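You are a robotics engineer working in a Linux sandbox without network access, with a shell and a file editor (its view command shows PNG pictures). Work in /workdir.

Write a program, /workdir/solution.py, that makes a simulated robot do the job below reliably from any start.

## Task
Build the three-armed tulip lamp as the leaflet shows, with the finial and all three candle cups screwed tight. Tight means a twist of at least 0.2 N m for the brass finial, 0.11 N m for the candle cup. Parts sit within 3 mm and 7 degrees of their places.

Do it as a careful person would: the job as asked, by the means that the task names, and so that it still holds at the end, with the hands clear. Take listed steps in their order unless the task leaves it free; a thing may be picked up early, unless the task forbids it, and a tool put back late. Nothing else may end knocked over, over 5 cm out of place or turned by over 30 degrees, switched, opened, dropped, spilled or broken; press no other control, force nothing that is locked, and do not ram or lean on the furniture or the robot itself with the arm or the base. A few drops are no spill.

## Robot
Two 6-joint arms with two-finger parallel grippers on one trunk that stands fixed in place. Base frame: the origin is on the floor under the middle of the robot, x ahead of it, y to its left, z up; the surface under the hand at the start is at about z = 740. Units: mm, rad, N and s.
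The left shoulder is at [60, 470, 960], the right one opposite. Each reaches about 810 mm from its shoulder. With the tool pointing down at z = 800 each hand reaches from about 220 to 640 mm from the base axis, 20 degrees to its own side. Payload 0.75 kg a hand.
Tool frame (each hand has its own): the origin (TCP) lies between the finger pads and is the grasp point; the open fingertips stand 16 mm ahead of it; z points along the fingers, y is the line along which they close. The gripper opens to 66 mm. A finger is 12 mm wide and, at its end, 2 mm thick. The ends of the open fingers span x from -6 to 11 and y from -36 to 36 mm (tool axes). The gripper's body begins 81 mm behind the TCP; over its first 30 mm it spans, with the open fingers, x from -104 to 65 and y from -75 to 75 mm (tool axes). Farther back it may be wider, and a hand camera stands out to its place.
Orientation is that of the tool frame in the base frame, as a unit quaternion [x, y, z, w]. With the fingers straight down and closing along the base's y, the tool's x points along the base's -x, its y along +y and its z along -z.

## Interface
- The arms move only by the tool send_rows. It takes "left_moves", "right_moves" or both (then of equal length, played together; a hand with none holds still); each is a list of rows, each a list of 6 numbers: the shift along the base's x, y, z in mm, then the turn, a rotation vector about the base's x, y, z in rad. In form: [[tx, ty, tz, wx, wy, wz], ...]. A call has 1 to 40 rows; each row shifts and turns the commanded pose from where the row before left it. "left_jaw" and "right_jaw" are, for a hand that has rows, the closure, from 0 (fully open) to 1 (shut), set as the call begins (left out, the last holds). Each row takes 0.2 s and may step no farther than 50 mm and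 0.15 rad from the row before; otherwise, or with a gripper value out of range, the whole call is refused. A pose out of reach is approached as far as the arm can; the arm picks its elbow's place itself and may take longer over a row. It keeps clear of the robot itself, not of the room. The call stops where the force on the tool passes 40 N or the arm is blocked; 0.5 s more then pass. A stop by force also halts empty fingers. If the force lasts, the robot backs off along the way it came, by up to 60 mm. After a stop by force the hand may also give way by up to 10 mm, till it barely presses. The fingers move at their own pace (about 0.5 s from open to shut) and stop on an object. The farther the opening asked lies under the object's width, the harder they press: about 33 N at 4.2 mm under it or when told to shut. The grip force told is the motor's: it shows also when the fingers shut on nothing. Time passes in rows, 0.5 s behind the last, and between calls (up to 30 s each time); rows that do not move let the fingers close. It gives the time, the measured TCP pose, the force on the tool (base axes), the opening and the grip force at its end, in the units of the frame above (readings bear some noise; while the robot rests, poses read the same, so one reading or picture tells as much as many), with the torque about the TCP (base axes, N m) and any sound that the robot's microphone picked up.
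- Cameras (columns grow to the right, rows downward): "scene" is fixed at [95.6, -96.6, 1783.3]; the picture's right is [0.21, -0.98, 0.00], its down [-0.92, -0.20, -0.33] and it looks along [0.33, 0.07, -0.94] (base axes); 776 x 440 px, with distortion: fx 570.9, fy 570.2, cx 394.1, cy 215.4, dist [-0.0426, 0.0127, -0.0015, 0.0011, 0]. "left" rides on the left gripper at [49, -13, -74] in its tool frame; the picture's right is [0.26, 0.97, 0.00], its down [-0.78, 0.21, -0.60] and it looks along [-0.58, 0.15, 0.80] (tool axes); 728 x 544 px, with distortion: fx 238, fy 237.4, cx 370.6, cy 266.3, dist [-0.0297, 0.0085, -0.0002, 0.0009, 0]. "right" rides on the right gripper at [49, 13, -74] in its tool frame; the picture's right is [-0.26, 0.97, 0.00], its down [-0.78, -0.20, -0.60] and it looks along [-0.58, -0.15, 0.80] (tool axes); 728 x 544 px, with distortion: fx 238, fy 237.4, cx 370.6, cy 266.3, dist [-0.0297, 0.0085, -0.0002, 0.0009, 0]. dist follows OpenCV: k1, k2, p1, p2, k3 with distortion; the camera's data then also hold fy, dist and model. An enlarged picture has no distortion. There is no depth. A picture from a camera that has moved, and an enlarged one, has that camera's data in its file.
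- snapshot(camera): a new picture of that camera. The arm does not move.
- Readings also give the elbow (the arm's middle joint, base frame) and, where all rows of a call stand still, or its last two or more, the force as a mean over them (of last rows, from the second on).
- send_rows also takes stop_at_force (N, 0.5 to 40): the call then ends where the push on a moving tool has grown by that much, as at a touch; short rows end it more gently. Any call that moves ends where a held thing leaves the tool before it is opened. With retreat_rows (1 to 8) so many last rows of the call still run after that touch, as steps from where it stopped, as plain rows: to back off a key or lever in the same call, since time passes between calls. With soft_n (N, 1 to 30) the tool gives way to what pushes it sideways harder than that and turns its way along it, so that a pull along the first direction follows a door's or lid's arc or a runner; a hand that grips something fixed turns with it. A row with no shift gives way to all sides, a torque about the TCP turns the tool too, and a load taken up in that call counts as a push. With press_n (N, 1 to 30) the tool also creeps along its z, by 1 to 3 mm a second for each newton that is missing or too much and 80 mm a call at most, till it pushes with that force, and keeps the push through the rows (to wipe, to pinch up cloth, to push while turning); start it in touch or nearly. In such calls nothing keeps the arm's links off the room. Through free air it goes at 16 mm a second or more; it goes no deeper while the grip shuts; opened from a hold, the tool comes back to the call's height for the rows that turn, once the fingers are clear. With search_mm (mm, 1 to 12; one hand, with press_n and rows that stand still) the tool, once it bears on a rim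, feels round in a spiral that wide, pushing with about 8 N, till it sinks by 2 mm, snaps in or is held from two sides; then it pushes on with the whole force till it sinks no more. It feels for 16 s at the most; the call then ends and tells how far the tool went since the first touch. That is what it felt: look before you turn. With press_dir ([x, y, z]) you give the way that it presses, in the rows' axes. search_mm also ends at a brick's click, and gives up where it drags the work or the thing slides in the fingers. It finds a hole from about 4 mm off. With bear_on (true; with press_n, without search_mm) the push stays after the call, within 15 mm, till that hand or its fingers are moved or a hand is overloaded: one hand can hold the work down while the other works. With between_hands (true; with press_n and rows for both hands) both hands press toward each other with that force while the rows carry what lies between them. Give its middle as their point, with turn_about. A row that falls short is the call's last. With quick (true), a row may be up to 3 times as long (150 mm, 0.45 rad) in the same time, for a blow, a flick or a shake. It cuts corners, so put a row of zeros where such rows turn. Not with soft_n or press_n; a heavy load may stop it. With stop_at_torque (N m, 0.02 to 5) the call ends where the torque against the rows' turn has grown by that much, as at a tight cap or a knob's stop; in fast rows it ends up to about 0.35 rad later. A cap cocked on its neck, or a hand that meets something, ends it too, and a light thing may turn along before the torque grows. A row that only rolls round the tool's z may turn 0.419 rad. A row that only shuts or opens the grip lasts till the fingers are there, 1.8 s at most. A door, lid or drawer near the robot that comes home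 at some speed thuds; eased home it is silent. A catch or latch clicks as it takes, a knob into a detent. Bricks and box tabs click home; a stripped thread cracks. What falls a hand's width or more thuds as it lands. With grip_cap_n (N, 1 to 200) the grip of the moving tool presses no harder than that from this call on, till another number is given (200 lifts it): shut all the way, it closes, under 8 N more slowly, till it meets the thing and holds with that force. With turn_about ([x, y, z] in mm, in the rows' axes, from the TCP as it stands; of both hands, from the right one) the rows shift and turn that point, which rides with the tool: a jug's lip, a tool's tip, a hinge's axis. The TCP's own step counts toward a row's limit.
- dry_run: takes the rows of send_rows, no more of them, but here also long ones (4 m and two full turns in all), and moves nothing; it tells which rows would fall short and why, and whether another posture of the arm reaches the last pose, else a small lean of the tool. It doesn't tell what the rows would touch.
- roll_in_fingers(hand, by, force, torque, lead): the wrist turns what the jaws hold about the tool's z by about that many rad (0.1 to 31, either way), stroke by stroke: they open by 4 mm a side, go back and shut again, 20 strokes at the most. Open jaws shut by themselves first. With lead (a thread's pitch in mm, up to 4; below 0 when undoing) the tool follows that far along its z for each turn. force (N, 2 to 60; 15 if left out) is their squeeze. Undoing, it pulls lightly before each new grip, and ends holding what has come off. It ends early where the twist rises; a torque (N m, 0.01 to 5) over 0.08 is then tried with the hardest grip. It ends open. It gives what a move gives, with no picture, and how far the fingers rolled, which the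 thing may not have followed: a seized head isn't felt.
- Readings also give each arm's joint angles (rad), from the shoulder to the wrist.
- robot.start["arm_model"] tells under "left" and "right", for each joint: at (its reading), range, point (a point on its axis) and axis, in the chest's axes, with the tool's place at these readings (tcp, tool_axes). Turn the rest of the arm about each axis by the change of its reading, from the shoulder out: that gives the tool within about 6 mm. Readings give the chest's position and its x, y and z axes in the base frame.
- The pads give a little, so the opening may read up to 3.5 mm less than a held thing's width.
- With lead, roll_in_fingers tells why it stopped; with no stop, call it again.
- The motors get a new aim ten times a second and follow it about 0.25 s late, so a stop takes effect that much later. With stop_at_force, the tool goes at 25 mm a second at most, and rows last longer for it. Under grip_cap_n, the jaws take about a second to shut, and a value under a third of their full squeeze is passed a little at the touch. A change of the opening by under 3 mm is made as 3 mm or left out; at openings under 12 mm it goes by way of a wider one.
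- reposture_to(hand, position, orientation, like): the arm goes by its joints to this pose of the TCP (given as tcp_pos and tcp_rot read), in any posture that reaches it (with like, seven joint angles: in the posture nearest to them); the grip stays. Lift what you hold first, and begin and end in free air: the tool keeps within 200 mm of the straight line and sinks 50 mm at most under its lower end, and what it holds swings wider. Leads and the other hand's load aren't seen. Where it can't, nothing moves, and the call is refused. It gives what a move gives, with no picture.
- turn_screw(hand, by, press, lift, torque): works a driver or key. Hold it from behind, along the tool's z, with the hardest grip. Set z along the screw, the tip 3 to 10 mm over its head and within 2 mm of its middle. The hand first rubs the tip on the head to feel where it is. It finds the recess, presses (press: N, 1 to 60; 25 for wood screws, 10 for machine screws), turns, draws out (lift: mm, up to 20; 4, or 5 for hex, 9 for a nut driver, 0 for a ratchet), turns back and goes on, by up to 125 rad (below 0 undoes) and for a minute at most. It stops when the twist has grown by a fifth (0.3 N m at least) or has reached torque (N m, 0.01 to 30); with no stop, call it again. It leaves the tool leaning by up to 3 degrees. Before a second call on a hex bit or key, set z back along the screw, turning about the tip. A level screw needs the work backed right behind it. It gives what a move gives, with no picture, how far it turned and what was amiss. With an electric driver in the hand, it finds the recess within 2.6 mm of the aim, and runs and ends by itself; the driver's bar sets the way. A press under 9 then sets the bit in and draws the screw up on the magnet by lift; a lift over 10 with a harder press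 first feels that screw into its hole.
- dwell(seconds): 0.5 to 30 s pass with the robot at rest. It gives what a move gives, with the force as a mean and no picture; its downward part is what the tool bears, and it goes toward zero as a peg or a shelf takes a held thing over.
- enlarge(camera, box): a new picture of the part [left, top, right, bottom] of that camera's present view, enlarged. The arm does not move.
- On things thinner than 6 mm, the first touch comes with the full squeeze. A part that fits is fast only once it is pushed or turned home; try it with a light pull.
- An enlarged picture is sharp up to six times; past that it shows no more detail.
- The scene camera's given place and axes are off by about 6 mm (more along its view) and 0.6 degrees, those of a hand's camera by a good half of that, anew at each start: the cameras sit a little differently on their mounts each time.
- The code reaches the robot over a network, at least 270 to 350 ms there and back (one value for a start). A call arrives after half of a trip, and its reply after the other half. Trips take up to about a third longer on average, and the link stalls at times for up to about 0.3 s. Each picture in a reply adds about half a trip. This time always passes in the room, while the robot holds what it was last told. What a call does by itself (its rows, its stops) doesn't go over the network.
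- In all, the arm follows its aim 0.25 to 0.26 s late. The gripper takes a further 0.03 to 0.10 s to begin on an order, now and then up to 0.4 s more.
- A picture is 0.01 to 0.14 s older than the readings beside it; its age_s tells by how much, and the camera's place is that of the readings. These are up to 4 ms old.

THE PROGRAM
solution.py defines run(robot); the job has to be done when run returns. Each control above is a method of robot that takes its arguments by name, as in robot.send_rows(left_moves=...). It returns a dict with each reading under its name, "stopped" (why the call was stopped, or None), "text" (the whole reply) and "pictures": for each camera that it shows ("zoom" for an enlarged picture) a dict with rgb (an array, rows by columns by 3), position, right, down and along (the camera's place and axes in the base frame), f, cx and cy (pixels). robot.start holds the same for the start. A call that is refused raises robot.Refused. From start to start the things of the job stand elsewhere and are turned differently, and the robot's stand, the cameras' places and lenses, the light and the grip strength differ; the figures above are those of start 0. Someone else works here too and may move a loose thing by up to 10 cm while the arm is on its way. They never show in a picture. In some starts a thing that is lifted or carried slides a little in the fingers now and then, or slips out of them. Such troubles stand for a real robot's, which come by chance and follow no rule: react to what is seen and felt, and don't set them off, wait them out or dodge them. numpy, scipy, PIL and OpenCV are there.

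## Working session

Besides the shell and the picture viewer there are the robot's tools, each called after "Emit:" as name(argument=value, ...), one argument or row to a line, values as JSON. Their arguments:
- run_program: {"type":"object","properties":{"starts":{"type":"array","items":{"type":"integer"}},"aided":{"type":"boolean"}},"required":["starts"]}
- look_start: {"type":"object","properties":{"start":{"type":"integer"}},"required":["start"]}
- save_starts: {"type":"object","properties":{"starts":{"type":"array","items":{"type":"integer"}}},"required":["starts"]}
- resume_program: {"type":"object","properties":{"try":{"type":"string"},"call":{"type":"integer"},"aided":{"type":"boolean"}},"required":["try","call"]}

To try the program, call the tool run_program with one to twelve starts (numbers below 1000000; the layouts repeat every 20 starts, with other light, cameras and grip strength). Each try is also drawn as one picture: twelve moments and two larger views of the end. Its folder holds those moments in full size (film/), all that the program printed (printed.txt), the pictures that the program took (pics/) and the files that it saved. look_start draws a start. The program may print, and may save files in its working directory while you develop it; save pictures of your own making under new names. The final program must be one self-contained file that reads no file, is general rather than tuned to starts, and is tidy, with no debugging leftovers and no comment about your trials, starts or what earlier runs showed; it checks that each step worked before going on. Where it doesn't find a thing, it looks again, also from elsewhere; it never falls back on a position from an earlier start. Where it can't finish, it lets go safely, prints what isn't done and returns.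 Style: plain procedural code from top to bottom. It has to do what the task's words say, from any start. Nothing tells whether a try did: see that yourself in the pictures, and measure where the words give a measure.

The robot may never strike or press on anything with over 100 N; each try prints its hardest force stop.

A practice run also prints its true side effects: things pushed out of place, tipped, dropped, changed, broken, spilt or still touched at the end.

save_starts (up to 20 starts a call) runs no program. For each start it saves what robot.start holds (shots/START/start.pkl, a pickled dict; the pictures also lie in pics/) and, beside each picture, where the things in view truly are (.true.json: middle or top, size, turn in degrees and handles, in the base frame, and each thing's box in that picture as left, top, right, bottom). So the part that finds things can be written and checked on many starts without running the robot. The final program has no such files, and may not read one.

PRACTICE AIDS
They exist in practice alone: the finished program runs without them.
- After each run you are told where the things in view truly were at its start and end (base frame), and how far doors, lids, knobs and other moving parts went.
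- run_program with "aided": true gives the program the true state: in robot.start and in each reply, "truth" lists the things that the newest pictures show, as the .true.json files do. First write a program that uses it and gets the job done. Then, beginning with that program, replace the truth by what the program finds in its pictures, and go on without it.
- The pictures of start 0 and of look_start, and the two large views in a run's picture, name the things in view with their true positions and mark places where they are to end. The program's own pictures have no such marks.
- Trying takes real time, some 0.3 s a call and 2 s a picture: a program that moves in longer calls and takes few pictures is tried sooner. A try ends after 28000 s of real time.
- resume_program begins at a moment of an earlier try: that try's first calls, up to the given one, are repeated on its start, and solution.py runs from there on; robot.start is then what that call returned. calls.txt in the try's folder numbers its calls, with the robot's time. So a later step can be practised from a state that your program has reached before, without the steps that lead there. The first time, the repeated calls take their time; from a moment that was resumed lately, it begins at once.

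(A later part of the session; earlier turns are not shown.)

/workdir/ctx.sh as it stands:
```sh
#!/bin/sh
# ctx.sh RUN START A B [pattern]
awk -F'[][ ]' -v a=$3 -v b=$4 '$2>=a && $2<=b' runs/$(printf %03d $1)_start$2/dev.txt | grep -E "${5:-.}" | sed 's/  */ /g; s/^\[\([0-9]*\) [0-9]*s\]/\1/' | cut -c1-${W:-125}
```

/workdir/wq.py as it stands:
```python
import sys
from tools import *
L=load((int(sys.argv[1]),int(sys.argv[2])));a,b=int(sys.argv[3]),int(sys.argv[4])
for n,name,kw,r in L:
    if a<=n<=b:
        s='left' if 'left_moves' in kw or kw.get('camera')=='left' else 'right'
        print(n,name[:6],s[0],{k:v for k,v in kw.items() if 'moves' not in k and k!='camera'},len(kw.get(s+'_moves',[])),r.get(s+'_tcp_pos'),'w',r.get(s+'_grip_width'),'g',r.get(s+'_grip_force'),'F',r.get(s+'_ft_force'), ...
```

```bash
cd /workdir; W=150 ./ctx.sh 22 9 528 665 "touch|TRUTH|BUILT"; W=150 ./ctx.sh 22 12 735 790 "move|TRUTH|TROUBLE|PUT|GRIP|leave|FOUND"
```

```text
549 move l 7 touch (257.7 -63.1 866.8) miss (-0.06 0.86 -4.73)(3 7 10) F (10 -25 2)
550 move l 4 touch (257.7 -63.1 861.3) miss (-0.17 1.22 -10.18)(11 9 9) F (6 -16 16)
551 move l 6 touch (257.7 -63.1 855.8) miss (-0.47 1.61 -15.66)(16 6 6) F (-0 1 18)
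552 move l 8 touch (257.7 -63.1 850.3) miss (-0.44 2.22 -21.00)(25 6 -0) F (0 0 24)
559 BUILT arm 1 True False (0.17 -0.06 3.81)(-3 30 14)
566 BUILT arm 1 True False (0.25 0.04 3.45)(-2 27 11)
569 BUILT arm 1 True False (0.30 0.07 3.37)(-1 26 10)
588 move l 4 touch (257.8 -63.3 864.2) miss (-0.32 1.22 -5.69)(4 9 4) F (8 -23 3)
589 move l 4 touch (257.8 -63.3 858.7) miss (-0.35 1.60 -11.02)(15 7 4) F (4 -14 19)
590 move l 6 touch (257.8 -63.3 853.2) miss (-0.44 1.75 -16.46)(20 9 0) F (1 1 21)
591 TRUTH lamp arm (254 -94 856) yaw -103.0 tilt 2
591 move l 8 touch (257.8 -63.3 847.7) miss (-0.47 2.82 -21.28)(26 8 -2) F (-8 19 21)
598 BUILT arm 1 True False (0.40 0.35 3.61)(-5 28 18)
616 move l 5 touch (257.9 -63.4 864.2) miss (-0.09 1.24 -5.72)(5 11 3) F (9 -25 0)
617 move l 4 touch (257.9 -63.4 858.7) miss (-0.10 1.75 -11.19)(13 7 2) F (3 -11 20)
618 move l 6 touch (257.9 -63.4 853.2) miss (-0.31 1.98 -16.57)(19 9 1) F (1 -6 22)
619 move l 8 touch (257.9 -63.4 847.7) miss (-0.46 2.93 -21.64)(29 8 -4) F (1 -5 26)
626 BUILT arm 1 True False (0.32 0.35 3.83)(-4 26 19)
633 BUILT arm 1 True False (0.67 0.36 2.72)(-4 22 16)
636 BUILT arm 1 True False (0.74 0.33 2.64)(-4 21 15)
654 move l 4 touch (258.1 -63.6 862.4) miss (-0.13 0.92 -5.84)(4 5 2) F (10 -24 2)
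655 move l 4 touch (258.1 -63.6 856.9) miss (-0.08 1.53 -11.17)(12 2 -1) F (4 -9 20)
656 move l 6 touch (258.1 -63.6 851.4) miss (-0.06 2.03 -16.58)(24 8 2) F (-0 -0 18)
657 move l 8 touch (258.1 -63.6 845.9) miss (-0.30 2.24 -22.15)(25 8 0) F (0 5 22)
664 BUILT arm 1 True True (1.01 0.11 0.40)(2 3 3)
736 move l 5 free (361.2 107.9 782.3) miss (-1.23 0.43 0.14)(2 -1 -1) F (-5 10 6)
737 move l 3 free (361.2 107.9 772.6) miss (0.13 0.96 0.15)(8 1 -3) F (0 1 5)
738 move l 3 free (361.2 107.9 766.6) miss (-1.21 1.51 -0.54)(8 6 -3) F (-4 7 6)
739 move l 2 free (361.2 107.9 761.6) miss (-0.66 0.12 -0.74)(2 4 -4) F (-2 0 5)
740 move l 3 free (361.2 107.9 756.6) miss (-0.40 0.12 0.41)(5 2 -6) F (-5 7 6)
744 TRUTH drip pan (373 107 755) yaw -60.0 tilt 0
744 move l 4 touch (359.8 107.7 766.2) miss (-1.18 -0.05 1.05)(1 -3 -4) F (8 -10 -11)
745 TRUTH drip pan (372 106 765) yaw -60.0 tilt 0
745 move l 4 touch (359.8 107.7 776.2) miss (-0.49 0.91 0.43)(0 -2 -4) F (6 -10 -10)
746 TRUTH drip pan (372 106 778) yaw -60.0 tilt 0
746 move l 4 touch (359.8 107.7 788.2) miss (0.12 0.54 0.27)(1 -4 -3) F (5 -10 -10)
748 TRUTH drip pan (343 186 880) yaw 78.0 tilt 40
749 TRUTH drip pan (310 277 869) yaw -131.0 tilt 100
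750 TRUTH drip pan (309 278 811) yaw -131.0 tilt 100
750 move l 85 free (318.9 272.7 819.2) miss (-0.82 0.01 -1.17)(1 8 -3) F (-12 8 6)
752 TRUTH drip pan (309 277 805) yaw -132.0 tilt 100
752 move l 3 free (318.9 272.6 815.2) miss (-0.28 0.95 0.38)(-1 3 0) F (-8 6 5)
753 TRUTH drip pan (308 278 799) yaw -132.0 tilt 100
753 move l 3 free (318.9 272.6 809.2) miss (0.27 0.08 0.74)(2 -11 3) F (-11 7 6)
754 TRUTH drip pan (308 278 795) yaw -132.0 tilt 100
754 move l 2 free (318.9 272.6 804.2) miss (-0.00 -0.46 -0.21)(3 -2 3) F (2 -2 4)
755 TRUTH drip pan (308 277 790) yaw -132.0 tilt 100
755 move l 3 free (318.9 272.6 799.2) miss (0.73 0.10 -0.02)(4 -5 0) F (-9 6 6)
756 TRUTH drip pan (309 278 784) yaw -132.0 tilt 100
756 move l 3 touch (318.9 272.6 793.7) miss (-0.27 -0.23 0.26)(-0 -4 2) F (-13 8 6)
757 TRUTH drip pan (309 278 778) yaw -132.0 tilt 100
757 move l 2 touch (318.9 272.6 788.2) miss (-0.53 -0.12 0.06)(-0 1 1) F (-10 7 6)
758 TRUTH drip pan (310 277 773) yaw -132.0 tilt 100
758 move l 3 touch (318.9 272.6 782.7) miss (-0.75 0.40 0.40)(-0 0 -1) F (-11 8 6)
759 TRUTH drip pan (309 278 767) yaw -132.0 tilt 100
759 move l 2 touch (318.9 272.6 777.2) miss (0.14 -0.33 0.48)(-2 -2 -0) F (-6 4 9)
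760 TRUTH drip pan (311 276 767) yaw -134.0 tilt 106
760 move l 2 touch (318.9 272.6 771.7) miss (-2.07 1.56 -4.19)(2 0 -0) F (-10 8 15)
762 TRUTH drip pan (282 317 747) yaw -118.0 tilt 1
763 move l 9 free (321.6 270.6 838.8) miss (-1.03 0.67 1.60)(-1 5 -4) F (14 -9 -9)
765 move l 4 free (322.2 269.9 852.5) miss (-0.10 -0.38 -0.19)(-0 -1 0) F (13 -8 -8)
766 fit#404 766 pan leave_standing z2.7 sh0.04 n233 su0.8 (-0.44 1.55 -1.41)(41 -12 7)
766 TROUBLE the pan has not stayed where it was put
769 FOUND pan (281 317 746) lean 0
771 move l 42 free (272.3 -42.2 949.7) miss (0.55 -2.32 1.32)(-2 3 -3) F (1 -1 4)
773 move l 16 free (254.0 -99.1 922.9) miss (0.75 -0.08 -1.18)(-2 5 7) F (2 -6 6)
775 move l 17 free (330.3 -30.3 967.7) miss (0.03 0.55 -2.09)(6 1 -4) F (9 -15 -1)
777 move l 18 free (232.8 1.6 922.9) miss (0.11 -0.37 1.35)(2 -6 -4) F (3 -3 7)
780 GRIP left pan (281 317 746) lean 0 cost 0.0 tool lean 0 cpu 1.2
782 move l 29 free (284.5 316.5 790.0) miss (-0.40 1.19 1.18)(5 -3 10) F (2 -3 6)
787 move l 4 free (284.2 316.7 782.0) miss (-0.27 -0.40 -0.54)(-4 6 -2) F (5 -1 7)
788 move l 3 free (284.2 316.7 775.5) miss (0.97 -1.42 0.06)(-10 -3 9) F (-5 2 5)
789 move l 3 free (284.2 316.7 769.5) miss (0.76 -1.54 0.51)(-10 -4 16) F (-0 -1 6)
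790 move l 3 free (284.2 316.7 764.5) miss (-0.48 -0.73 -0.55)(-3 2 1) F (2 -0 6)
```

```bash
cd /workdir; W=170 ./ctx.sh 22 12 700 752 "move|TRUTH|TROUBLE|PUT|GRIP|leave|FOUND|dry|check_grip|BUILT"; grep -E "loose|SITE" runs/022_start12/dev.txt | head -24 | cut -c1-100
```

```text
700 TRUTH drip pan (476 30 776) yaw -101.0 tilt 0
700 move l 4 touch (472.2 32.8 793.9) miss (0.49 -0.08 1.53)(-5 0 -4) F (11 -14 -8)
701 fit#391 701 pan check_grip z3.0 sh0.67 n277 su0.3 (0.02 0.01 -0.05)(-2 -1 1)
701 fit#392 701 pan check_grip z3.0 sh0.66 n274 su0.1 (0.02 0.02 -0.05)(-2 -1 -0)
702 TRUTH drip pan (370 109 785) yaw -59.0 tilt 0
702 move l 34 free (366.1 109.4 800.7) miss (1.08 1.51 -0.50)(4 0 3) F (1 -4 5)
703 fit#393 703 pan check_grip z3.0 sh0.51 n278 su0.1 (-0.01 0.00 0.01)(-1 -1 0)
703 fit#394 703 pan check_grip z3.0 sh0.51 n278 su0.0 (-0.01 0.00 0.01)(-1 -1 -0)
704 TRUTH drip pan (370 110 779) yaw -59.0 tilt 0
704 move l 2 free (366.1 109.4 796.7) miss (0.44 0.48 0.99)(1 -0 0) F (-5 8 3)
705 TRUTH drip pan (370 110 774) yaw -59.0 tilt 0
705 move l 2 free (366.1 109.4 790.7) miss (0.60 -0.03 0.30)(-2 -3 0) F (-4 5 5)
706 TRUTH drip pan (371 110 769) yaw -59.0 tilt 0
706 move l 2 free (366.1 109.4 785.7) miss (0.15 -0.11 0.41)(-2 0 -0) F (-3 4 4)
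707 TRUTH drip pan (372 110 765) yaw -59.0 tilt 0
707 move l 2 free (366.1 109.4 780.7) miss (-0.59 -0.38 -0.58)(-1 1 -0) F (-3 4 4)
708 TRUTH drip pan (372 109 760) yaw -58.0 tilt 0
708 move l 3 touch (366.1 109.4 775.8) miss (-1.01 0.95 -0.45)(7 0 -7) F (-4 8 6)
709 TRUTH drip pan (371 109 754) yaw -59.0 tilt 1
709 move l 3 touch (366.1 109.4 770.3) miss (-0.20 1.04 -0.07)(9 -1 -2) F (2 -3 4)
710 TRUTH drip pan (372 110 748) yaw -59.0 tilt 0
710 move l 3 touch (366.1 109.4 764.8) miss (-0.45 0.52 -0.10)(5 1 -6) F (-5 10 6)
711 TRUTH drip pan (373 108 746) yaw -59.0 tilt 0
711 move l 3 touch (366.1 109.4 759.3) miss (-1.52 1.84 -3.38)(7 7 2) F (-1 0 9)
712 move l 4 touch (366.1 109.4 753.8) miss (-2.70 2.86 -7.69)(14 14 -0) F (-8 10 15)
715 move l 5 free (368.9 106.5 785.0) miss (-0.20 0.39 1.30)(-1 -1 -2) F (6 -12 -9)
717 move l 4 free (369.1 106.2 798.7) miss (-0.32 0.21 -0.08)(5 2 -2) F (7 -12 -8)
718 fit#395 718 pan leave_standing z3.3 sh0.62 n302 su2.3 (1.04 0.05 -4.20)(0 3 1)
718 PUT pan (373 107 749) lean 180
719 GRIP left pan (373 107 749) lean 180 None cpu 1.4
720 GRIP left pan (373 107 749) lean 180 None cpu 1.5
721 GRIP left pan (373 107 749) lean 180 None cpu 1.5
722 move l 30 free (310.0 410.0 1000.0) miss (-0.58 0.65 -1.28)(2 6 -1) F (10 -3 1)
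723 GRIP right pan (373 107 749) lean 180 None cpu 1.2
724 GRIP right pan (373 107 749) lean 180 None cpu 1.2
725 GRIP right pan (373 107 749) lean 180 None cpu 1.4
726 GRIP left pan (373 107 749) lean 180 None cpu 1.5
728 dry every row 
728 GRIP left pan (373 107 749) lean 180 cost 25.0 tool lean 40 cpu 1.5
731 move l 35 free (361.8 108.2 790.0) miss (1.31 -2.11 1.05)(2 2 -3) F (-6 9 8)
735 dry every row 
736 move l 5 free (361.2 107.9 782.3) miss (-1.23 0.43 0.14)(2 -1 -1) F (-5 10 6)
737 move l 3 free (361.2 107.9 772.6) miss (0.13 0.96 0.15)(8 1 -3) F (0 1 5)
738 move l 3 free (361.2 107.9 766.6) miss (-1.21 1.51 -0.54)(8 6 -3) F (-4 7 6)
739 move l 2 free (361.2 107.9 761.6) miss (-0.66 0.12 -0.74)(2 4 -4) F (-2 0 5)
740 move l 3 free (361.2 107.9 756.6) miss (-0.40 0.12 0.41)(5 2 -6) F (-5 7 6)
743 fit#398 743 pan check_grip z3.0 sh0.66 n252 su3.8 (-1.75 -0.67 -0.66)(2 -3 -1)
743 fit#399 743 pan check_grip z3.0 sh0.66 n250 su1.1 (-1.77 -0.68 -0.70)(1 -1 -1)
744 TRUTH drip pan (373 107 755) yaw -60.0 tilt 0
744 move l 4 touch (359.8 107.7 766.2) miss (-1.18 -0.05 1.05)(1 -3 -4) F (8 -10 -11)
745 TRUTH drip pan (372 106 765) yaw -60.0 tilt 0
745 move l 4 touch (359.8 107.7 776.2) miss (-0.49 0.91 0.43)(0 -2 -4) F (6 -10 -10)
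746 TRUTH drip pan (372 106 778) yaw -60.0 tilt 0
746 move l 4 touch (359.8 107.7 788.2) miss (0.12 0.54 0.27)(1 -4 -3) F (5 -10 -10)
747 fit#400 747 pan check_grip z3.0 sh0.65 n252 su0.2 (-0.05 -0.03 0.05)(-0 2 0)
747 fit#401 747 pan check_grip z3.0 sh0.65 n253 su0.1 (-0.06 -0.03 0.03)(-0 4 0)
748 TRUTH drip pan (343 186 880) yaw 78.0 tilt 40
749 TRUTH drip pan (310 277 869) yaw -131.0 tilt 100
750 TRUTH drip pan (309 278 811) yaw -131.0 tilt 100
750 move l 85 free (318.9 272.7 819.2) miss (-0.82 0.01 -1.17)(1 8 -3) F (-12 8 6)
751 fit#402 751 pan check_grip z3.0 sh0.60 n252 su0.2 (0.01 0.03 0.00)(1 -1 0)
751 fit#403 751 pan check_grip z3.0 sh0.61 n250 su0.1 (0.04 0.05 0.04)(3 -3 0)
752 TRUTH drip pan (309 277 805) yaw -132.0 tilt 100
752 move l 3 free (318.9 272.6 815.2) miss (-0.28 0.95 0.38)(-1 3 0) F (-8 6 5)
[50 111s] arm loose (261.8 163.3 781.9) z 776.1 yaw -89 lean 0.2
[50 111s] arm loose (206.4 162.0 781.8) z 776.0 yaw -89 lean 0.4
[50 111s] arm loose (316.7 163.9 781.9) z 776.0 yaw -89 lean 0.2
[50 111s] pan loose (327.4 278.5 746.0) z 740.0 yaw 0 lean 0.0
[50 111s] pan loose (410.2 154.8 746.0) z 740.0 yaw -0 lean 0.0
[50 111s] pan loose (304.2 35.0 746.0) z 740.0 yaw -0 lean 0.0
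[50 111s] candle loose (476.1 242.4 779.9) z 744.9 yaw 0 lean 0.0
[50 111s] candle loose (477.0 182.2 780.1) z 745.1 yaw 0 lean 0.1
[50 111s] candle loose (478.0 122.1 780.0) z 745.0 yaw 0 lean 0.1
[50 111s] foot loose (368.0 -110.3 806.0) z 740.0 yaw -1 lean 0.0
[50 111s] cup loose (412.5 -344.8 759.0) z 740.0 yaw -6 lean 0.0
[50 111s] shade loose (494.7 -388.3 789.6) z 740.0 yaw 0 lean 0.0
[50 111s] bead loose (254.3 -318.5 754.0) z 740.0 yaw 0 lean 0.0
[50 111s] hub loose (250.0 -397.8 756.0) z 740.0 yaw 97 lean 0.0
[50 111s] cup loose (325.9 -318.1 759.0) z 740.0 yaw 0 lean 0.0
[50 111s] finial loose (237.4 -490.8 763.7) z 740.0 yaw 0 lean 0.0
[50 111s] cup loose (364.0 -512.3 759.0) z 740.0 yaw -0 lean 0.0
[50 111s] shade loose (558.6 -261.5 789.6) z 740.0 yaw 0 lean 0.0
[50 111s] shade loose (478.6 -519.7 789.6) z 740.0 yaw 0 lean 0.0
[50 111s] SITE (265.00 -35.00 0.26)
```

```bash
cd /workdir; grep -nE "pan" runs/022_start12/dev.txt | grep -E "GRIP|PUT|FOUND|TROUBLE|TRUTH" | awk -F'[][ ]' '$2<700' | cut -c1-120 | awk 'NR<=6 || /GRIP|PUT|FOUND|TROUBLE/'; W=170 ./ctx.sh 22 12 52 75 "pan|TROUBLE|FOUND"
```

```text
2:[1 4s]       TRUTH drip pan (413 154 746) yaw -118.0 tilt 0
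6:[1 4s]       TRUTH drip pan (333 279 746) yaw -116.0 tilt 0
146:[53 121s] GRIP left pan (304 35 746) lean 0 cost 0.0 tool lean 0 cpu 1.4
147:[55 132s]       TRUTH drip pan (377 46 746) yaw -67.0 tilt 0
159:[57 132s] TROUBLE the pan is no longer where it was
171:[61 142s] FOUND pan (376 48 748) lean 180
173:[63 156s] GRIP left pan (376 48 748) lean 180 None cpu 1.3
174:[64 159s] GRIP left pan (376 48 748) lean 180 None cpu 1.3
175:[65 161s] GRIP left pan (376 48 748) lean 180 None cpu 1.4
176:[66 164s] GRIP right pan (376 48 748) lean 180 None cpu 1.4
177:[67 166s] GRIP right pan (376 48 748) lean 180 None cpu 1.3
178:[68 168s] GRIP right pan (376 48 748) lean 180 None cpu 1.3
179:[69 171s] GRIP left pan (376 48 748) lean 180 None cpu 1.3
180:[70 173s] GRIP left pan (376 48 748) lean 180 None cpu 1.3
181:[71 175s] GRIP left pan (376 48 748) lean 180 None cpu 1.3
182:[72 178s] GRIP right pan (376 48 748) lean 180 None cpu 1.2
183:[73 180s] GRIP right pan (376 48 748) lean 180 None cpu 1.3
184:[74 182s] GRIP right pan (376 48 748) lean 180 None cpu 1.3
187:[77 185s] GRIP left pan (376 48 748) lean 180 cost 25.0 tool lean 35 cpu 2.4
233:[113 258s] PUT pan (478 33 747) lean 180
850:[582 1153s] GRIP left pan (411 154 746) lean 0 cost 1.7 tool lean 20 cpu 2.1
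914:[628 1238s] GRIP left pan (330 279 746) lean 0 cost 0.9 tool lean 10 cpu 2.1
972:[667 1319s] GRIP left pan (477 31 748) lean 179 None cpu 1.2
973:[668 1321s] GRIP left pan (477 31 748) lean 179 None cpu 1.2
974:[669 1323s] GRIP left pan (477 31 748) lean 179 None cpu 1.2
976:[672 1338s] GRIP right pan (477 31 748) lean 179 None cpu 1.2
977:[673 1340s] GRIP right pan (477 31 748) lean 179 None cpu 1.2
978:[674 1343s] GRIP right pan (477 31 748) lean 179 None cpu 1.2
979:[675 1345s] GRIP left pan (477 31 748) lean 179 None cpu 1.2
980:[676 1347s] GRIP left pan (477 31 748) lean 179 None cpu 1.2
981:[677 1350s] GRIP left pan (477 31 748) lean 179 None cpu 1.2
982:[678 1352s] GRIP right pan (477 31 748) lean 179 None cpu 1.2
983:[679 1354s] GRIP right pan (477 31 748) lean 179 None cpu 1.2
984:[680 1356s] GRIP right pan (477 31 748) lean 179 None cpu 1.2
987:[683 1358s] GRIP left pan (477 31 748) lean 179 cost 25.0 tool lean 35 cpu 2.0
53 GRIP left pan (304 35 746) lean 0 cost 0.0 tool lean 0 cpu 1.4
55 TRUTH drip pan (377 46 746) yaw -67.0 tilt 0
56 fit#100 56 pan review z1.0 sh0.00 n420 su0.0 (0.01 -0.01 -0.02)(0 0 -0)
56 fit#103 56 pan confirm z1.0 sh0.30 n129 su1.2 (-0.07 -1.32 2.23)(119 55 20)
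56 fit#104 56 pan confirm z1.0 sh0.71 n127 su1.2 (2.66 -6.44 -4.22)(2 -10 0)
56 fit#105 56 pan confirm z1.0 sh0.76 n169 su0.3 (0.36 -4.70 0.41)(-0 -1 -0)
56 fit#106 56 pan confirm z1.0 sh0.47 n116 su0.5 (1.34 -4.94 -6.13)(-57 -3 -9)
57 fit#107 57 pan confirm z3.0 sh0.18 n134 su1.6 (-0.30 7.21 4.79)(224 47 36)
57 fit#108 57 pan confirm z1.0 sh0.49 n155 su5.0 (10.77 -89.45 -41.83)(102 -17 16)
57 fit#109 57 pan confirm z1.0 sh0.31 n156 su1.0 (0.28 -4.81 -6.03)(-92 38 -15)
57 TROUBLE the pan is no longer where it was
60 fit#112 60 pan review z1.0 sh0.63 n324 su2.0 (1.06 4.96 -3.92)(9 9 -1)
60 fit#113 60 pan confirm z1.0 sh0.69 n192 su1.0 (3.20 -3.70 -4.38)(-13 -2 0)
60 fit#114 60 pan confirm z1.0 sh0.80 n256 su0.3 (-0.47 -2.58 0.15)(3 2 -0)
60 fit#115 60 pan confirm z1.0 sh0.45 n243 su1.9 (-1.28 -2.91 -1.14)(66 92 10)
60 fit#116 60 pan confirm z1.0 sh0.53 n286 su5.1 (-16.03 -3.47 -13.25)(311 56 50)
61 fit#117 61 pan confirm z3.4 sh0.64 n194 su1.9 (3.37 -3.33 -4.72)(-6 -4 1)
61 fit#118 61 pan confirm z3.4 sh0.18 n230 su1.5 (-2.41 -2.34 -4.85)(12 21 -1)
61 fit#119 61 pan confirm z3.4 sh0.16 n311 su0.8 (-1.83 -3.70 0.65)(-41 5 -8)
61 FOUND pan (376 48 748) lean 180
63 GRIP left pan (376 48 748) lean 180 None cpu 1.3
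64 GRIP left pan (376 48 748) lean 180 None cpu 1.3
65 GRIP left pan (376 48 748) lean 180 None cpu 1.4
66 GRIP right pan (376 48 748) lean 180 None cpu 1.4
67 GRIP right pan (376 48 748) lean 180 None cpu 1.3
68 GRIP right pan (376 48 748) lean 180 None cpu 1.3
69 GRIP left pan (376 48 748) lean 180 None cpu 1.3
70 GRIP left pan (376 48 748) lean 180 None cpu 1.3
71 GRIP left pan (376 48 748) lean 180 None cpu 1.3
72 GRIP right pan (376 48 748) lean 180 None cpu 1.2
73 GRIP right pan (376 48 748) lean 180 None cpu 1.3
74 GRIP right pan (376 48 748) lean 180 None cpu 1.3
```

```bash
cd /workdir; cat sf.py | head -30; python3 sf.py 22 12 103-119 && echo ok; cat src/c_fit.py
```

```text
# usage: sf.py RUN START no no ...   -> v/a.png
import sys,glob,cv2
from tools import sheet,rundir
d=rundir((int(sys.argv[1]),int(sys.argv[2]))) if sys.argv[2]!='-' else rundir(int(sys.argv[1]))
nos=[]
for a in sys.argv[3:]:
    if '-' in a: x,y=a.split('-');nos+=list(range(int(x),int(y)+1))
    else: nos.append(int(a))
fs=[glob.glob(d+'/fits/%04d_*'%n) for n in nos]
sheet([cv2.imread(f[0]) for f in fs if f],'v/a.png',4 if len(nos)<=8 else 5,1 if len(nos)<=8 else 0.85)
ok


# ---------------------------------------------------------------- fitting shapes to pictures
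# A view is an undistorted, colour-balanced picture with its lens. An item is (shape, material, pose).
# Poses in this section are in the camera's frame.

def chroma(image):
    image = image + 6
    return np.log(image[..., 0] / image[..., 1]), np.log(image[..., 2] / image[..., 1])


def colour_balance(rgb):
    """The gains that give the green table top its standard colour."""
    image = cv2.GaussianBlur(rgb.astype(np.float32), (0, 0), 1.0)
    red, blue = chroma(image)
    table = (red < -0.08) & (red > -0.45) & (blue < 0) & (blue > -0.35) & (image[..., 1] > 64)
    return TABLE_COLOUR / np.median(image[table], 0) if table.mean() > 0.02 else np.ones(3)


def view_of(picture, gains):
    rgb = picture['rgb']
    f, cx, cy = picture['f'], picture['cx'], picture['cy']
    if 'dist' in picture:
        lens = np.array([[f, 0, cx], [0, picture['fy'], cy], [0, 0, 1]])
        plain = np.array([[f, 0, cx], [0, f, cy], [0, 0, 1]])
        rgb = cv2.undistort(rgb, lens, np.array(picture['dist'], float), None, plain)
    axes = Rotation.from_matrix(np.array([picture['right'], picture['down'], picture['along']]).T).as_matrix()
    return dict(image=cv2.GaussianBlur((rgb * gains).astype(np.float32), (0, 0), 0.8), f=f, centre=np.array([cx, cy]),
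                size=np.array(rgb.shape[1::-1]), told=pose(picture['position'], axes))


def likeness(view, material):
    """How much each pixel looks like the material, from 0 to 1."""
    def above(x, width):
        return np.clip(0.5 + x / (2 * width), 0, 1)

    if material not in view:
        red, blue = chroma(view['image'])
        light = view['image'].max(-1)
        if material == 'brass':
            like = np.maximum(above(-blue - 0.42, 0.15) * above(-blue - 0.9 * red - 0.05, 0.12),
                              above(light - 235, 15) * above(red + 0.03, 0.03) * above(-blue - 0.06, 0.04))
        elif material == 'copper':
            like = above(red - 0.08, 0.1) * above(-blue - 0.15, 0.08) * above(blue + 1.2 * red + 0.5, 0.15)
        elif material == 'glass':
            like = above(red + 0.02, 0.1) * above(red - 0.2 + above(light - 50, 10) * above(150 - light, 30) * 0.25, 0.08)
        elif material == 'gilt':
            like = cv2.GaussianBlur(view['image'][..., 1] - 1.1 * view['image'][..., 2], (0, 0), 1.3) / 40
        elif material == 'turquoise':
            like = above(-red - 0.42, 0.12) * above(blue + 0.14, 0.06)
        elif material == 'wax':
            like = above(red + 0.11, 0.05) * above(0.14 - red, 0.05) * above(blue + 0.3, 0.08) * above(light - 85, 20)
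            like = np.maximum(like, 0.35 * above(red + 0.2, 0.04) * above(0.1 - red, 0.05) * above(95 - light, 15))
        else:
            like = above(red + 0.12, 0.05) * above(0.25 - abs(blue), 0.1) * above(85 - light, 15)
        view[material] = like.astype(np.float32)
    return view[material]


def project(view, X):
    return view['centre'] + view['f'] * X[..., :2] / np.maximum(X[..., 2:], 1e-3)


def ray(view, uv):
    uv = np.asarray(uv, float)
    return np.concatenate([(uv - view['centre']) / view['f'], np.ones(uv.shape[:-1] + (1,))], -1)


def in_picture(view, uv, margin=4):
    return ((uv > margin) & (uv < view['size'] - 1 - margin)).all(-1)


def sample(image, at):
    at = at.astype(np.float32)
    return cv2.remap(image, at[..., 0], at[..., 1], cv2.INTER_LINEAR, borderMode=cv2.BORDER_REPLICATE)


def solids_of(items, T=np.eye(4)):
    return [(T @ at @ S, *rest) for model, _, at in items for S, *rest in model['solids']]


def drawn(view, items, T, others=()):
    """The outline of items that stand in the frame T: for each item its material and its points,
    the directions across them and where it ends. Others are items that may hide them."""
    out = []
    for model, material, at in items:
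        back = inv(T @ at)
        X, N, outer = outline(model, back[:3, 3], solids_of(others, back))
        X, N = carry(at, X), N @ at[:3, :3].T
        C = carry(T, X)
        keep = np.flatnonzero(in_picture(view, project(view, C)))
        if len(keep):
            spaced = np.rint(C[keep, :2] / C[keep, 2:] * np.median(C[keep, 2]) / 0.6)
            keep = keep[np.unique(spaced, axis=0, return_index=True)[1]]
            out.append((material, X[keep], N[keep], outer[keep] | (material == 'gilt')))
    return out


def edges_across(view, material, uv, across, outer, reach):
    """The edges (for gilt, the thin lines) on a short line across each pixel:
    their offsets and how well they suit (0 to 1)."""
    k = np.arange(-reach - 3, reach + 4)
    lines = [uv[:, None] + side * across[:, None, ::-1] * [1, -1] + k[:, None] * across[:, None] for side in (-2, 0, 2)]
    colour = sum(sample(view['image'], at) for at in lines) / 3
    like = sum(sample(likeness(view, material), at) for at in lines) / 3
    height = like[:, 2:-2] if material == 'gilt' else np.linalg.norm(colour[:, 3:-1] - colour[:, 1:-3], axis=-1) / 2
    left, mid, right = height[:, :-2], height[:, 1:-1], height[:, 2:]
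    peak = (mid > left) & (mid >= right)
    offset = k[3:-3] + np.where(peak, (right - left) / np.maximum(2 * (2 * mid - left - right), 1e-6), 0)
    if material == 'gilt':
        contrast, suit = np.maximum(mid - (like[:, :-6] + like[:, 6:]) / 2 - 0.015, 0) / 0.04, 1.0
    else:
        contrast = np.maximum(mid - 0.7, 0) / (1.0 + 0.025 * colour[:, 3:-3].mean(-1))
        inside, outside = np.maximum(like[:, :-6], like[:, 1:-5]), like[:, 6:]
        suit = np.where(outer[:, None], (0.05 + 0.95 * inside) * (1 - 0.65 * outside), 0.35 * (inside + outside))
    return offset, peak * suit * contrast ** 2 / (1 + contrast ** 2)


def slide(view, items, T, others, reach, count=1):
    """The poses, shifted across the view by up to reach pixels, at which the outline encloses
    its colour best, each after its score (1 at the most)."""
    reach, points = int(reach), []
    score = np.zeros((2 * reach + 1, 2 * reach + 1), np.float32)
    for material, X, N, outer in drawn(view, items[:1], T, others):
        C, across = carry(T, X[outer]), unit((N[outer] @ T[:3, :3].T)[:, :2])
        like = np.pad(cv2.GaussianBlur(likeness(view, material), (0, 0), 1.5), reach + 4, mode='edge')
        for side, weight in ((-3, 1.0), (3, -0.6)):
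            for u, v in np.rint(project(view, C) + side * across).astype(int) + 4:
                score += weight * like[v:v + 2 * reach + 1, u:u + 2 * reach + 1]
        points += list(C)
    if len(points) < 10:
        return []
    peaks = np.argwhere((score == ndimage.maximum_filter(score, 11)) & (score > 0.15 * len(points)))
    peaks = peaks[np.argsort(-score[tuple(peaks.T)])[:count]]
    middle = np.mean(points, 0)
    at = project(view, middle)
    return [(score[tuple(p)] / len(points), pose((ray(view, at + p[::-1] - reach) - ray(view, at)) * middle[2]) @ T)
            for p in peaks]


def refine(view, items, T, others, expected, doubt, blur):
    """Draws the outline of items onto the edges in the view by moving their frame T, which is held
    to the expected pose by the covariance doubt (mm and rad in its own axes). Gives the pose, the
    share of the outline that lies on edges, and what the picture alone tells about the pose."""
    hold = np.linalg.inv(doubt)
    result = dict(pose=T, share=0.0, count=0, information=np.zeros((6, 6)))
    finest = max(1.0, items[0][0].get('rough', 0.2) * view['f'] / max(np.linalg.norm(T[:3, 3]), 60))
    for sigma in np.maximum(blur, 0.9 * finest):
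        rows = []
        for material, X, N, outer in drawn(view, items, T, others):
            C, across = carry(T, X), unit((N @ T[:3, :3].T)[:, :2])
            g = (np.c_[across, -(across * C[:, :2]).sum(1) / C[:, 2]] * view['f'] / C[:, 2:]) @ T[:3, :3]
            rows.append((np.c_[g, np.cross(X, g)], outer,
                         *edges_across(view, material, project(view, C), across, outer, int(2.5 * sigma + 1))))
        if not rows:
            break
        J, outer, offset, strength = (np.concatenate(v) for v in zip(*rows))
        trust = np.where(outer, 1.0, np.clip(2.0 / sigma, 0, 1) ** 2) / (2.0 * sigma) ** 2
        step, off = np.zeros(6), difference(expected, T)
        for _ in range(4):
            miss = offset - (J @ step)[:, None]
            w = strength * np.exp(-0.5 * (miss / sigma) ** 2)
            total = w.sum(1)
            weighted = J.T * (trust * total / (total + 0.2))
            step = np.linalg.solve(weighted @ J + hold, weighted @ ((w * offset).sum(1) / (total + 1e-9)) - hold @ off)
        T = nudged(T, step)
        met = (strength * np.exp(-0.5 * (miss / (1.2 * finest)) ** 2)).max(1)
        result = dict(pose=T, share=met.sum() / np.where(outer, 1, 0.7).sum(), count=len(J), information=weighted @ J)
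    return result


def best_fit(view, items, middle, expected, doubt, others):
    """Fits items near their expected pose, searching as widely as the doubt about it calls for."""
    at = carry(expected, middle)
    G = (expected[:3, :3] @ lever(np.zeros(3), middle)[:3])[:2] * view['f'] / max(at[2], 30)
    pixels = np.sqrt(np.linalg.eigvalsh(G @ doubt @ G.T)[-1])
    spread, axes = np.linalg.eigh(doubt[3:, 3:])
    turned, spread = doubt[:, 3:] @ axes[:, -1] / spread[-1], np.sqrt(spread[-1])
    amounts = np.linspace(-2.4, 2.4, 2 * max(2, round(10 * spread)) + 1) * spread if spread > 0.09 else [0.0]
    results = []
    for amount in sorted(np.round(amounts, 4), key=abs):
        guess = nudged(expected, amount * turned)
        starts = [] if amount else [(guess, np.clip(1.5 * pixels, 2.5, 9))]
        if pixels > 4:
            starts += [(T, 5) for _, T in slide(view, items, guess, others, min(3 * pixels, 150), 1 if amount else 2)]
        for T, blur in starts:
            result = refine(view, items, T, others, expected, doubt, np.r_[np.geomspace(blur, 0.9, int(3 + blur / 2)), 0.9])
            result['step'] = difference(expected, result['pose'])
            result['surprise'] = np.sqrt(result['step'] @ np.linalg.solve(doubt, result['step']))
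            results.append(result)
        if not 0.12 * (spread < 0.35) <= max(result['share'] for result in results) < 0.65:
            break
    return max(results, key=lambda result: result['share'] - 0.015 * result['surprise'])
```

View /workdir/v/a.png

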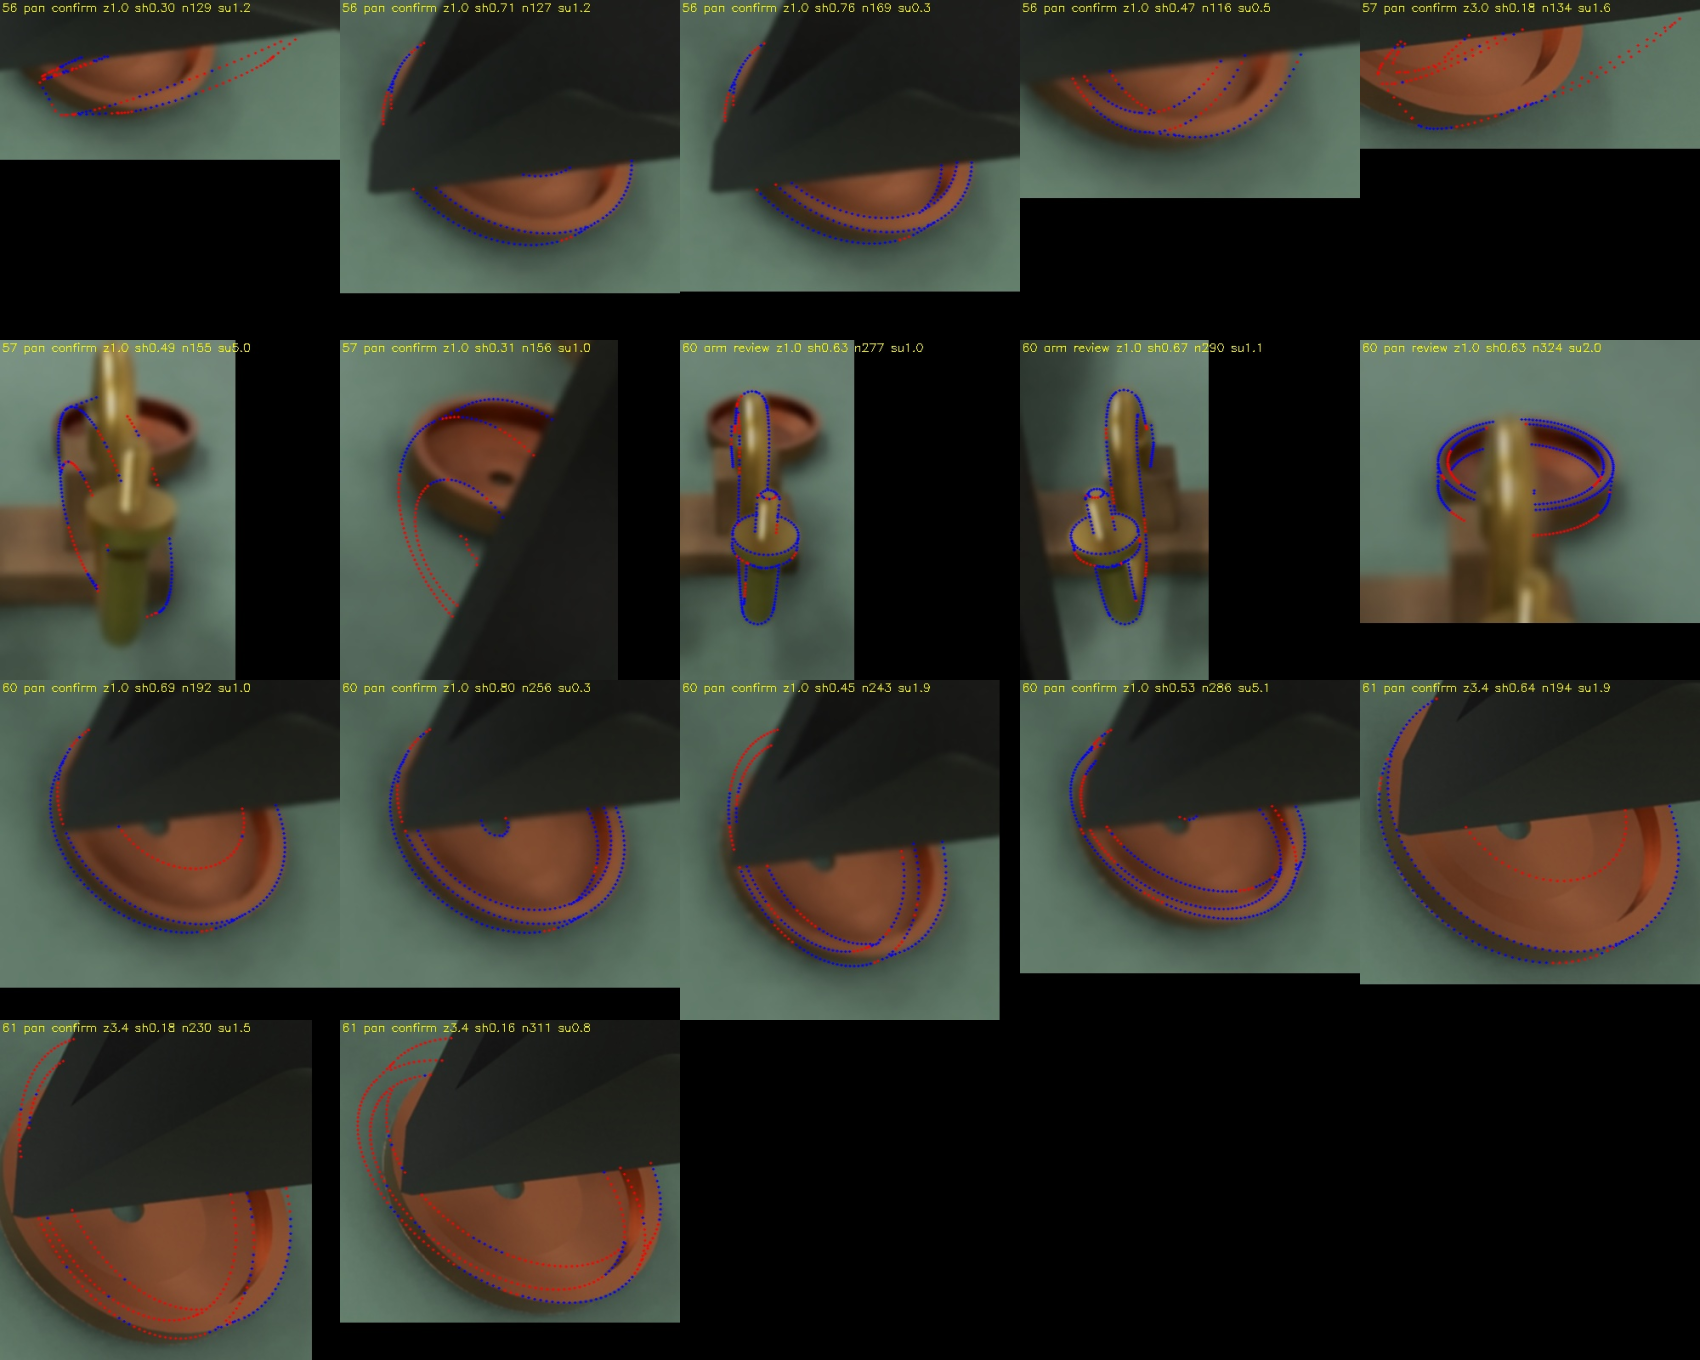

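```bash
cd /workdir; W=150 ./ctx.sh 22 2 100 118 "move|TRUTH|REPLY|PUT|GRIP"; python3 wq.py 22 2 105 116 | cut -c1-170; W=150 ./ctx.sh 22 2 0 2000 "TROUBLE|REPLY|FOUND|GRIP"
```

```text
100 TRUTH drip pan (252 287 797) yaw 65.0 tilt 0
101 TRUTH drip pan (252 286 787) yaw 65.0 tilt 0
101 move l 42 free (257.0 287.9 802.2) miss (-2.64 -0.30 0.63)(1 3 -5) F (3 -0 6)
103 TRUTH drip pan (248 286 783) yaw 65.0 tilt 0
103 move l 2 free (257.0 287.9 798.1) miss (0.81 0.29 0.64)(4 -5 3) F (2 -2 5)
104 TRUTH drip pan (248 286 777) yaw 65.0 tilt 0
104 move l 3 free (257.0 287.9 792.1) miss (0.73 0.50 0.15)(2 -3 3) F (2 -1 5)
105 TRUTH drip pan (249 287 772) yaw 65.0 tilt 0
105 move l 3 free (257.0 287.9 787.1) miss (0.13 -0.62 -0.17)(1 -4 4) F (-1 -0 6)
106 TRUTH drip pan (249 286 767) yaw 65.0 tilt 0
106 move l 3 free (257.0 287.9 782.1) miss (0.36 -0.02 0.51)(1 -5 -0) F (1 1 5)
107 TRUTH drip pan (249 286 762) yaw 65.0 tilt 0
107 move l 3 touch (257.0 287.9 776.1) miss (0.13 0.30 -0.25)(2 -0 2) F (3 -2 4)
108 TRUTH drip pan (250 286 757) yaw 64.0 tilt 1
108 move l 3 touch (257.0 287.9 770.6) miss (-0.41 0.46 -1.08)(2 9 8) F (-0 1 5)
109 TRUTH drip pan (250 285 751) yaw 65.0 tilt 1
109 move l 3 touch (257.0 287.9 765.1) miss (-0.76 0.69 -0.79)(2 10 6) F (-1 2 5)
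110 TRUTH drip pan (249 286 746) yaw 64.0 tilt 0
110 move l 3 touch (257.0 287.9 759.6) miss (-0.48 0.42 -1.13)(0 8 9) F (-5 5 10)
111 move l 3 touch (257.0 287.9 754.1) miss (-1.20 0.78 -3.06)(2 10 8) F (-4 4 19)
112 REPLY stopped in row 6 (left hand): the force on the tool passed its limit at 40 
113 move l 4 touch (257.0 287.9 748.6) miss (-2.32 1.02 -8.60)(4 10 -11) F (-12 9 32)
116 move l 6 free (260.1 285.5 782.2) miss (-1.89 2.09 -2.04)(6 4 1) F (-1 2 -9)
105 send_r l {} 7 [255.3, 286.0, 785.9] w 52.9 g 19.3 F [-0.8, -0.1, 5.6] 
106 send_r l {} 7 [255.1, 285.3, 780.2] w 52.9 g 19.6 F [1.3, 1.0, 4.7] 
107 send_r l {} 7 [255.3, 285.0, 775.0] w 52.9 g 19.6 F [3.4, -2.3, 4.2] 
108 send_r l {} 7 [255.8, 284.8, 770.5] w 52.9 g 19.6 F [-0.2, 1.0, 5.3] 
109 send_r l {} 7 [256.2, 284.5, 764.7] w 52.9 g 19.0 F [-0.6, 1.8, 5.4] 
110 send_r l {} 7 [255.8, 284.8, 759.5] w 52.9 g 18.7 F [-4.9, 4.8, 9.8] 
111 send_r l {} 7 [256.6, 284.5, 756.1] w 53.1 g 19.9 F [-3.8, 4.4, 18.9] 
112 send_r l {} 8 [256.5, 284.5, 756.2] w 53.1 g 20.0 F [-3.1, 2.3, 2.8] stopped in row 6 (left hand): the force 
113 send_r l {} 12 [257.7, 284.2, 756.0] w 53.1 g 20.4 F [-11.9, 9.4, 31.6] 
114 send_r l {} 3 [257.8, 284.1, 756.2] w 53.1 g 19.7 F [0.3, -0.1, -0.8] 
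115 send_r l {'grip_cap_n': 200, 'left_jaw': 0.0} 1 [258.5, 282.9, 756.4] w 66.0 g 0.1 F [2.7, -3.0, -4.2] 
116 send_r l {} 7 [260.5, 280.8, 783.1] w 66.0 g 0.0 F [-0.8, 2.1, -9.1] 
76 GRIP left pan (366 22 746) lean 0 cost 0.9 tool lean 10 cpu 2.1
112 REPLY stopped in row 6 (left hand): the force on the tool passed its limit at 40 
123 GRIP right foot (403 -132 806) lean 0 cost 0.0 tool lean 0 cpu 0.3
151 GRIP right bead (227 -204 754) lean 0 cost 0.0 tool lean 0 cpu 2.4
210 GRIP right hub (301 -388 756) lean 0 cost 0.0 tool lean 0 cpu 0.6
261 GRIP right finial (280 -496 764) lean 0 cost 0.0 tool lean 0 cpu 0.3
418 GRIP left arm (260 166 781) lean 1 cost 0.9 tool lean 9 cpu 0.3
467 GRIP left arm (315 165 781) lean 1 cost 0.0 tool lean 1 cpu 0.2
514 GRIP left arm (370 165 782) lean 1 cost 0.0 tool lean 1 cpu 0.2
558 GRIP left pan (439 167 746) lean 0 cost 1.7 tool lean 20 cpu 2.5
621 GRIP left pan (361 294 746) lean 0 cost 0.9 tool lean 10 cpu 1.9
663 GRIP left pan (252 286 746) lean 0 cost 0.0 tool lean 0 cpu 1.9
689 REPLY stopped in row 6 (left hand): the held thing left the tool; the commanded p
689 TROUBLE the pan has slipped out of the fingers
695 FOUND pan (253 288 746) lean 0
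705 GRIP left pan (253 288 746) lean 0 cost 0.0 tool lean 0 cpu 1.9
749 GRIP right cup (434 -281 759) lean 0 cost 0.0 tool lean 0 cpu 1.1
869 GRIP right cup (331 -310 759) lean 0 cost 0.0 tool lean 0 cpu 0.5
992 GRIP right cup (381 -428 759) lean 0 cost 0.0 tool lean 0 cpu 1.2
1017 REPLY stopped in row 10 (right hand): the held thing left the tool; the commanded
1017 TROUBLE the cup has slipped out of the fingers
1023 FOUND cup (344 -386 759) lean 180
1032 GRIP right cup (344 -386 759) lean 180 None cpu 0.9
1033 GRIP right cup (344 -386 759) lean 180 None cpu 0.9
1034 GRIP right cup (344 -386 759) lean 180 None cpu 0.9
1035 GRIP right cup (344 -386 759) lean 180 None cpu 0.9
1036 GRIP right cup (344 -386 759) lean 180 None cpu 1.0
1037 GRIP right cup (344 -386 759) lean 180 None cpu 1.0
1040 GRIP right cup (344 -386 759) lean 180 cost 25.0 tool lean 35 cpu 1.1
1055 TROUBLE the fingers have not closed on the cup
1069 GRIP right cup (344 -386 759) lean 180 None cpu 0.9
1070 GRIP right cup (344 -386 759) lean 180 None cpu 0.9
1071 GRIP right cup (344 -386 759) lean 180 None cpu 0.9
1072 GRIP right cup (344 -386 759) lean 180 None cpu 0.9
1073 GRIP right cup (344 -386 759) lean 180 None cpu 0.9
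1074 GRIP right cup (344 -386 759) lean 180 None cpu 0.9
1077 GRIP right cup (344 -386 759) lean 180 cost 25.0 tool lean 35 cpu 0.9
1096 TROUBLE the fingers have not closed on the cup
1110 GRIP right cup (344 -386 758) lean 180 None cpu 1.0
1111 GRIP right cup (344 -386 758) lean 180 None cpu 1.0
1112 GRIP right cup (344 -386 758) lean 180 None cpu 1.0
1113 GRIP right cup (344 -386 758) lean 180 None cpu 1.0
1114 GRIP right cup (344 -386 758) lean 180 None cpu 1.1
1115 GRIP right cup (344 -386 758) lean 180 None cpu 1.0
1118 GRIP right cup (344 -386 758) lean 180 cost 25.0 tool lean 35 cpu 1.3
1132 TROUBLE the fingers have not closed on the cup
1146 GRIP right cup (344 -386 758) lean 180 None cpu 1.0
1147 GRIP right cup (344 -386 758) lean 180 None cpu 1.0
1148 GRIP right cup (344 -386 758) lean 180 None cpu 1.0
1149 GRIP right cup (344 -386 758) lean 180 None cpu 1.1
1150 GRIP right cup (344 -386 758) lean 180 None cpu 1.1
1151 GRIP right cup (344 -386 758) lean 180 None cpu 1.1
1154 GRIP right cup (344 -386 758) lean 180 cost 25.0 tool lean 35 cpu 0.9
1168 TROUBLE the fingers have not closed on the cup
1182 GRIP right cup (343 -386 758) lean 180 None cpu 0.8
1183 GRIP right cup (343 -386 758) lean 180 None cpu 0.8
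1184 GRIP right cup (343 -386 758) lean 180 None cpu 0.8
1185 GRIP right cup (343 -386 758) lean 180 None cpu 0.8
1186 GRIP right cup (343 -386 758) lean 180 None cpu 0.8
1187 GRIP right cup (343 -386 758) lean 180 None cpu 0.8
1190 GRIP right cup (343 -386 758) lean 180 cost 25.0 tool lean 35 cpu 0.9
1204 TROUBLE the fingers have not closed on the cup
1218 GRIP right cup (343 -386 758) lean 180 None cpu 0.9
1219 GRIP right cup (343 -386 758) lean 180 None cpu 0.9
1220 GRIP right cup (343 -386 758) lean 180 None cpu 0.9
1221 GRIP right cup (343 -386 758) lean 180 None cpu 0.9
1222 GRIP right cup (343 -386 758) lean 180 None cpu 0.9
1223 GRIP right cup (343 -386 758) lean 180 None cpu 0.8
1226 GRIP right cup (343 -386 758) lean 180 cost 25.0 tool lean 35 cpu 0.9
1240 TROUBLE the fingers have not closed on the cup
```

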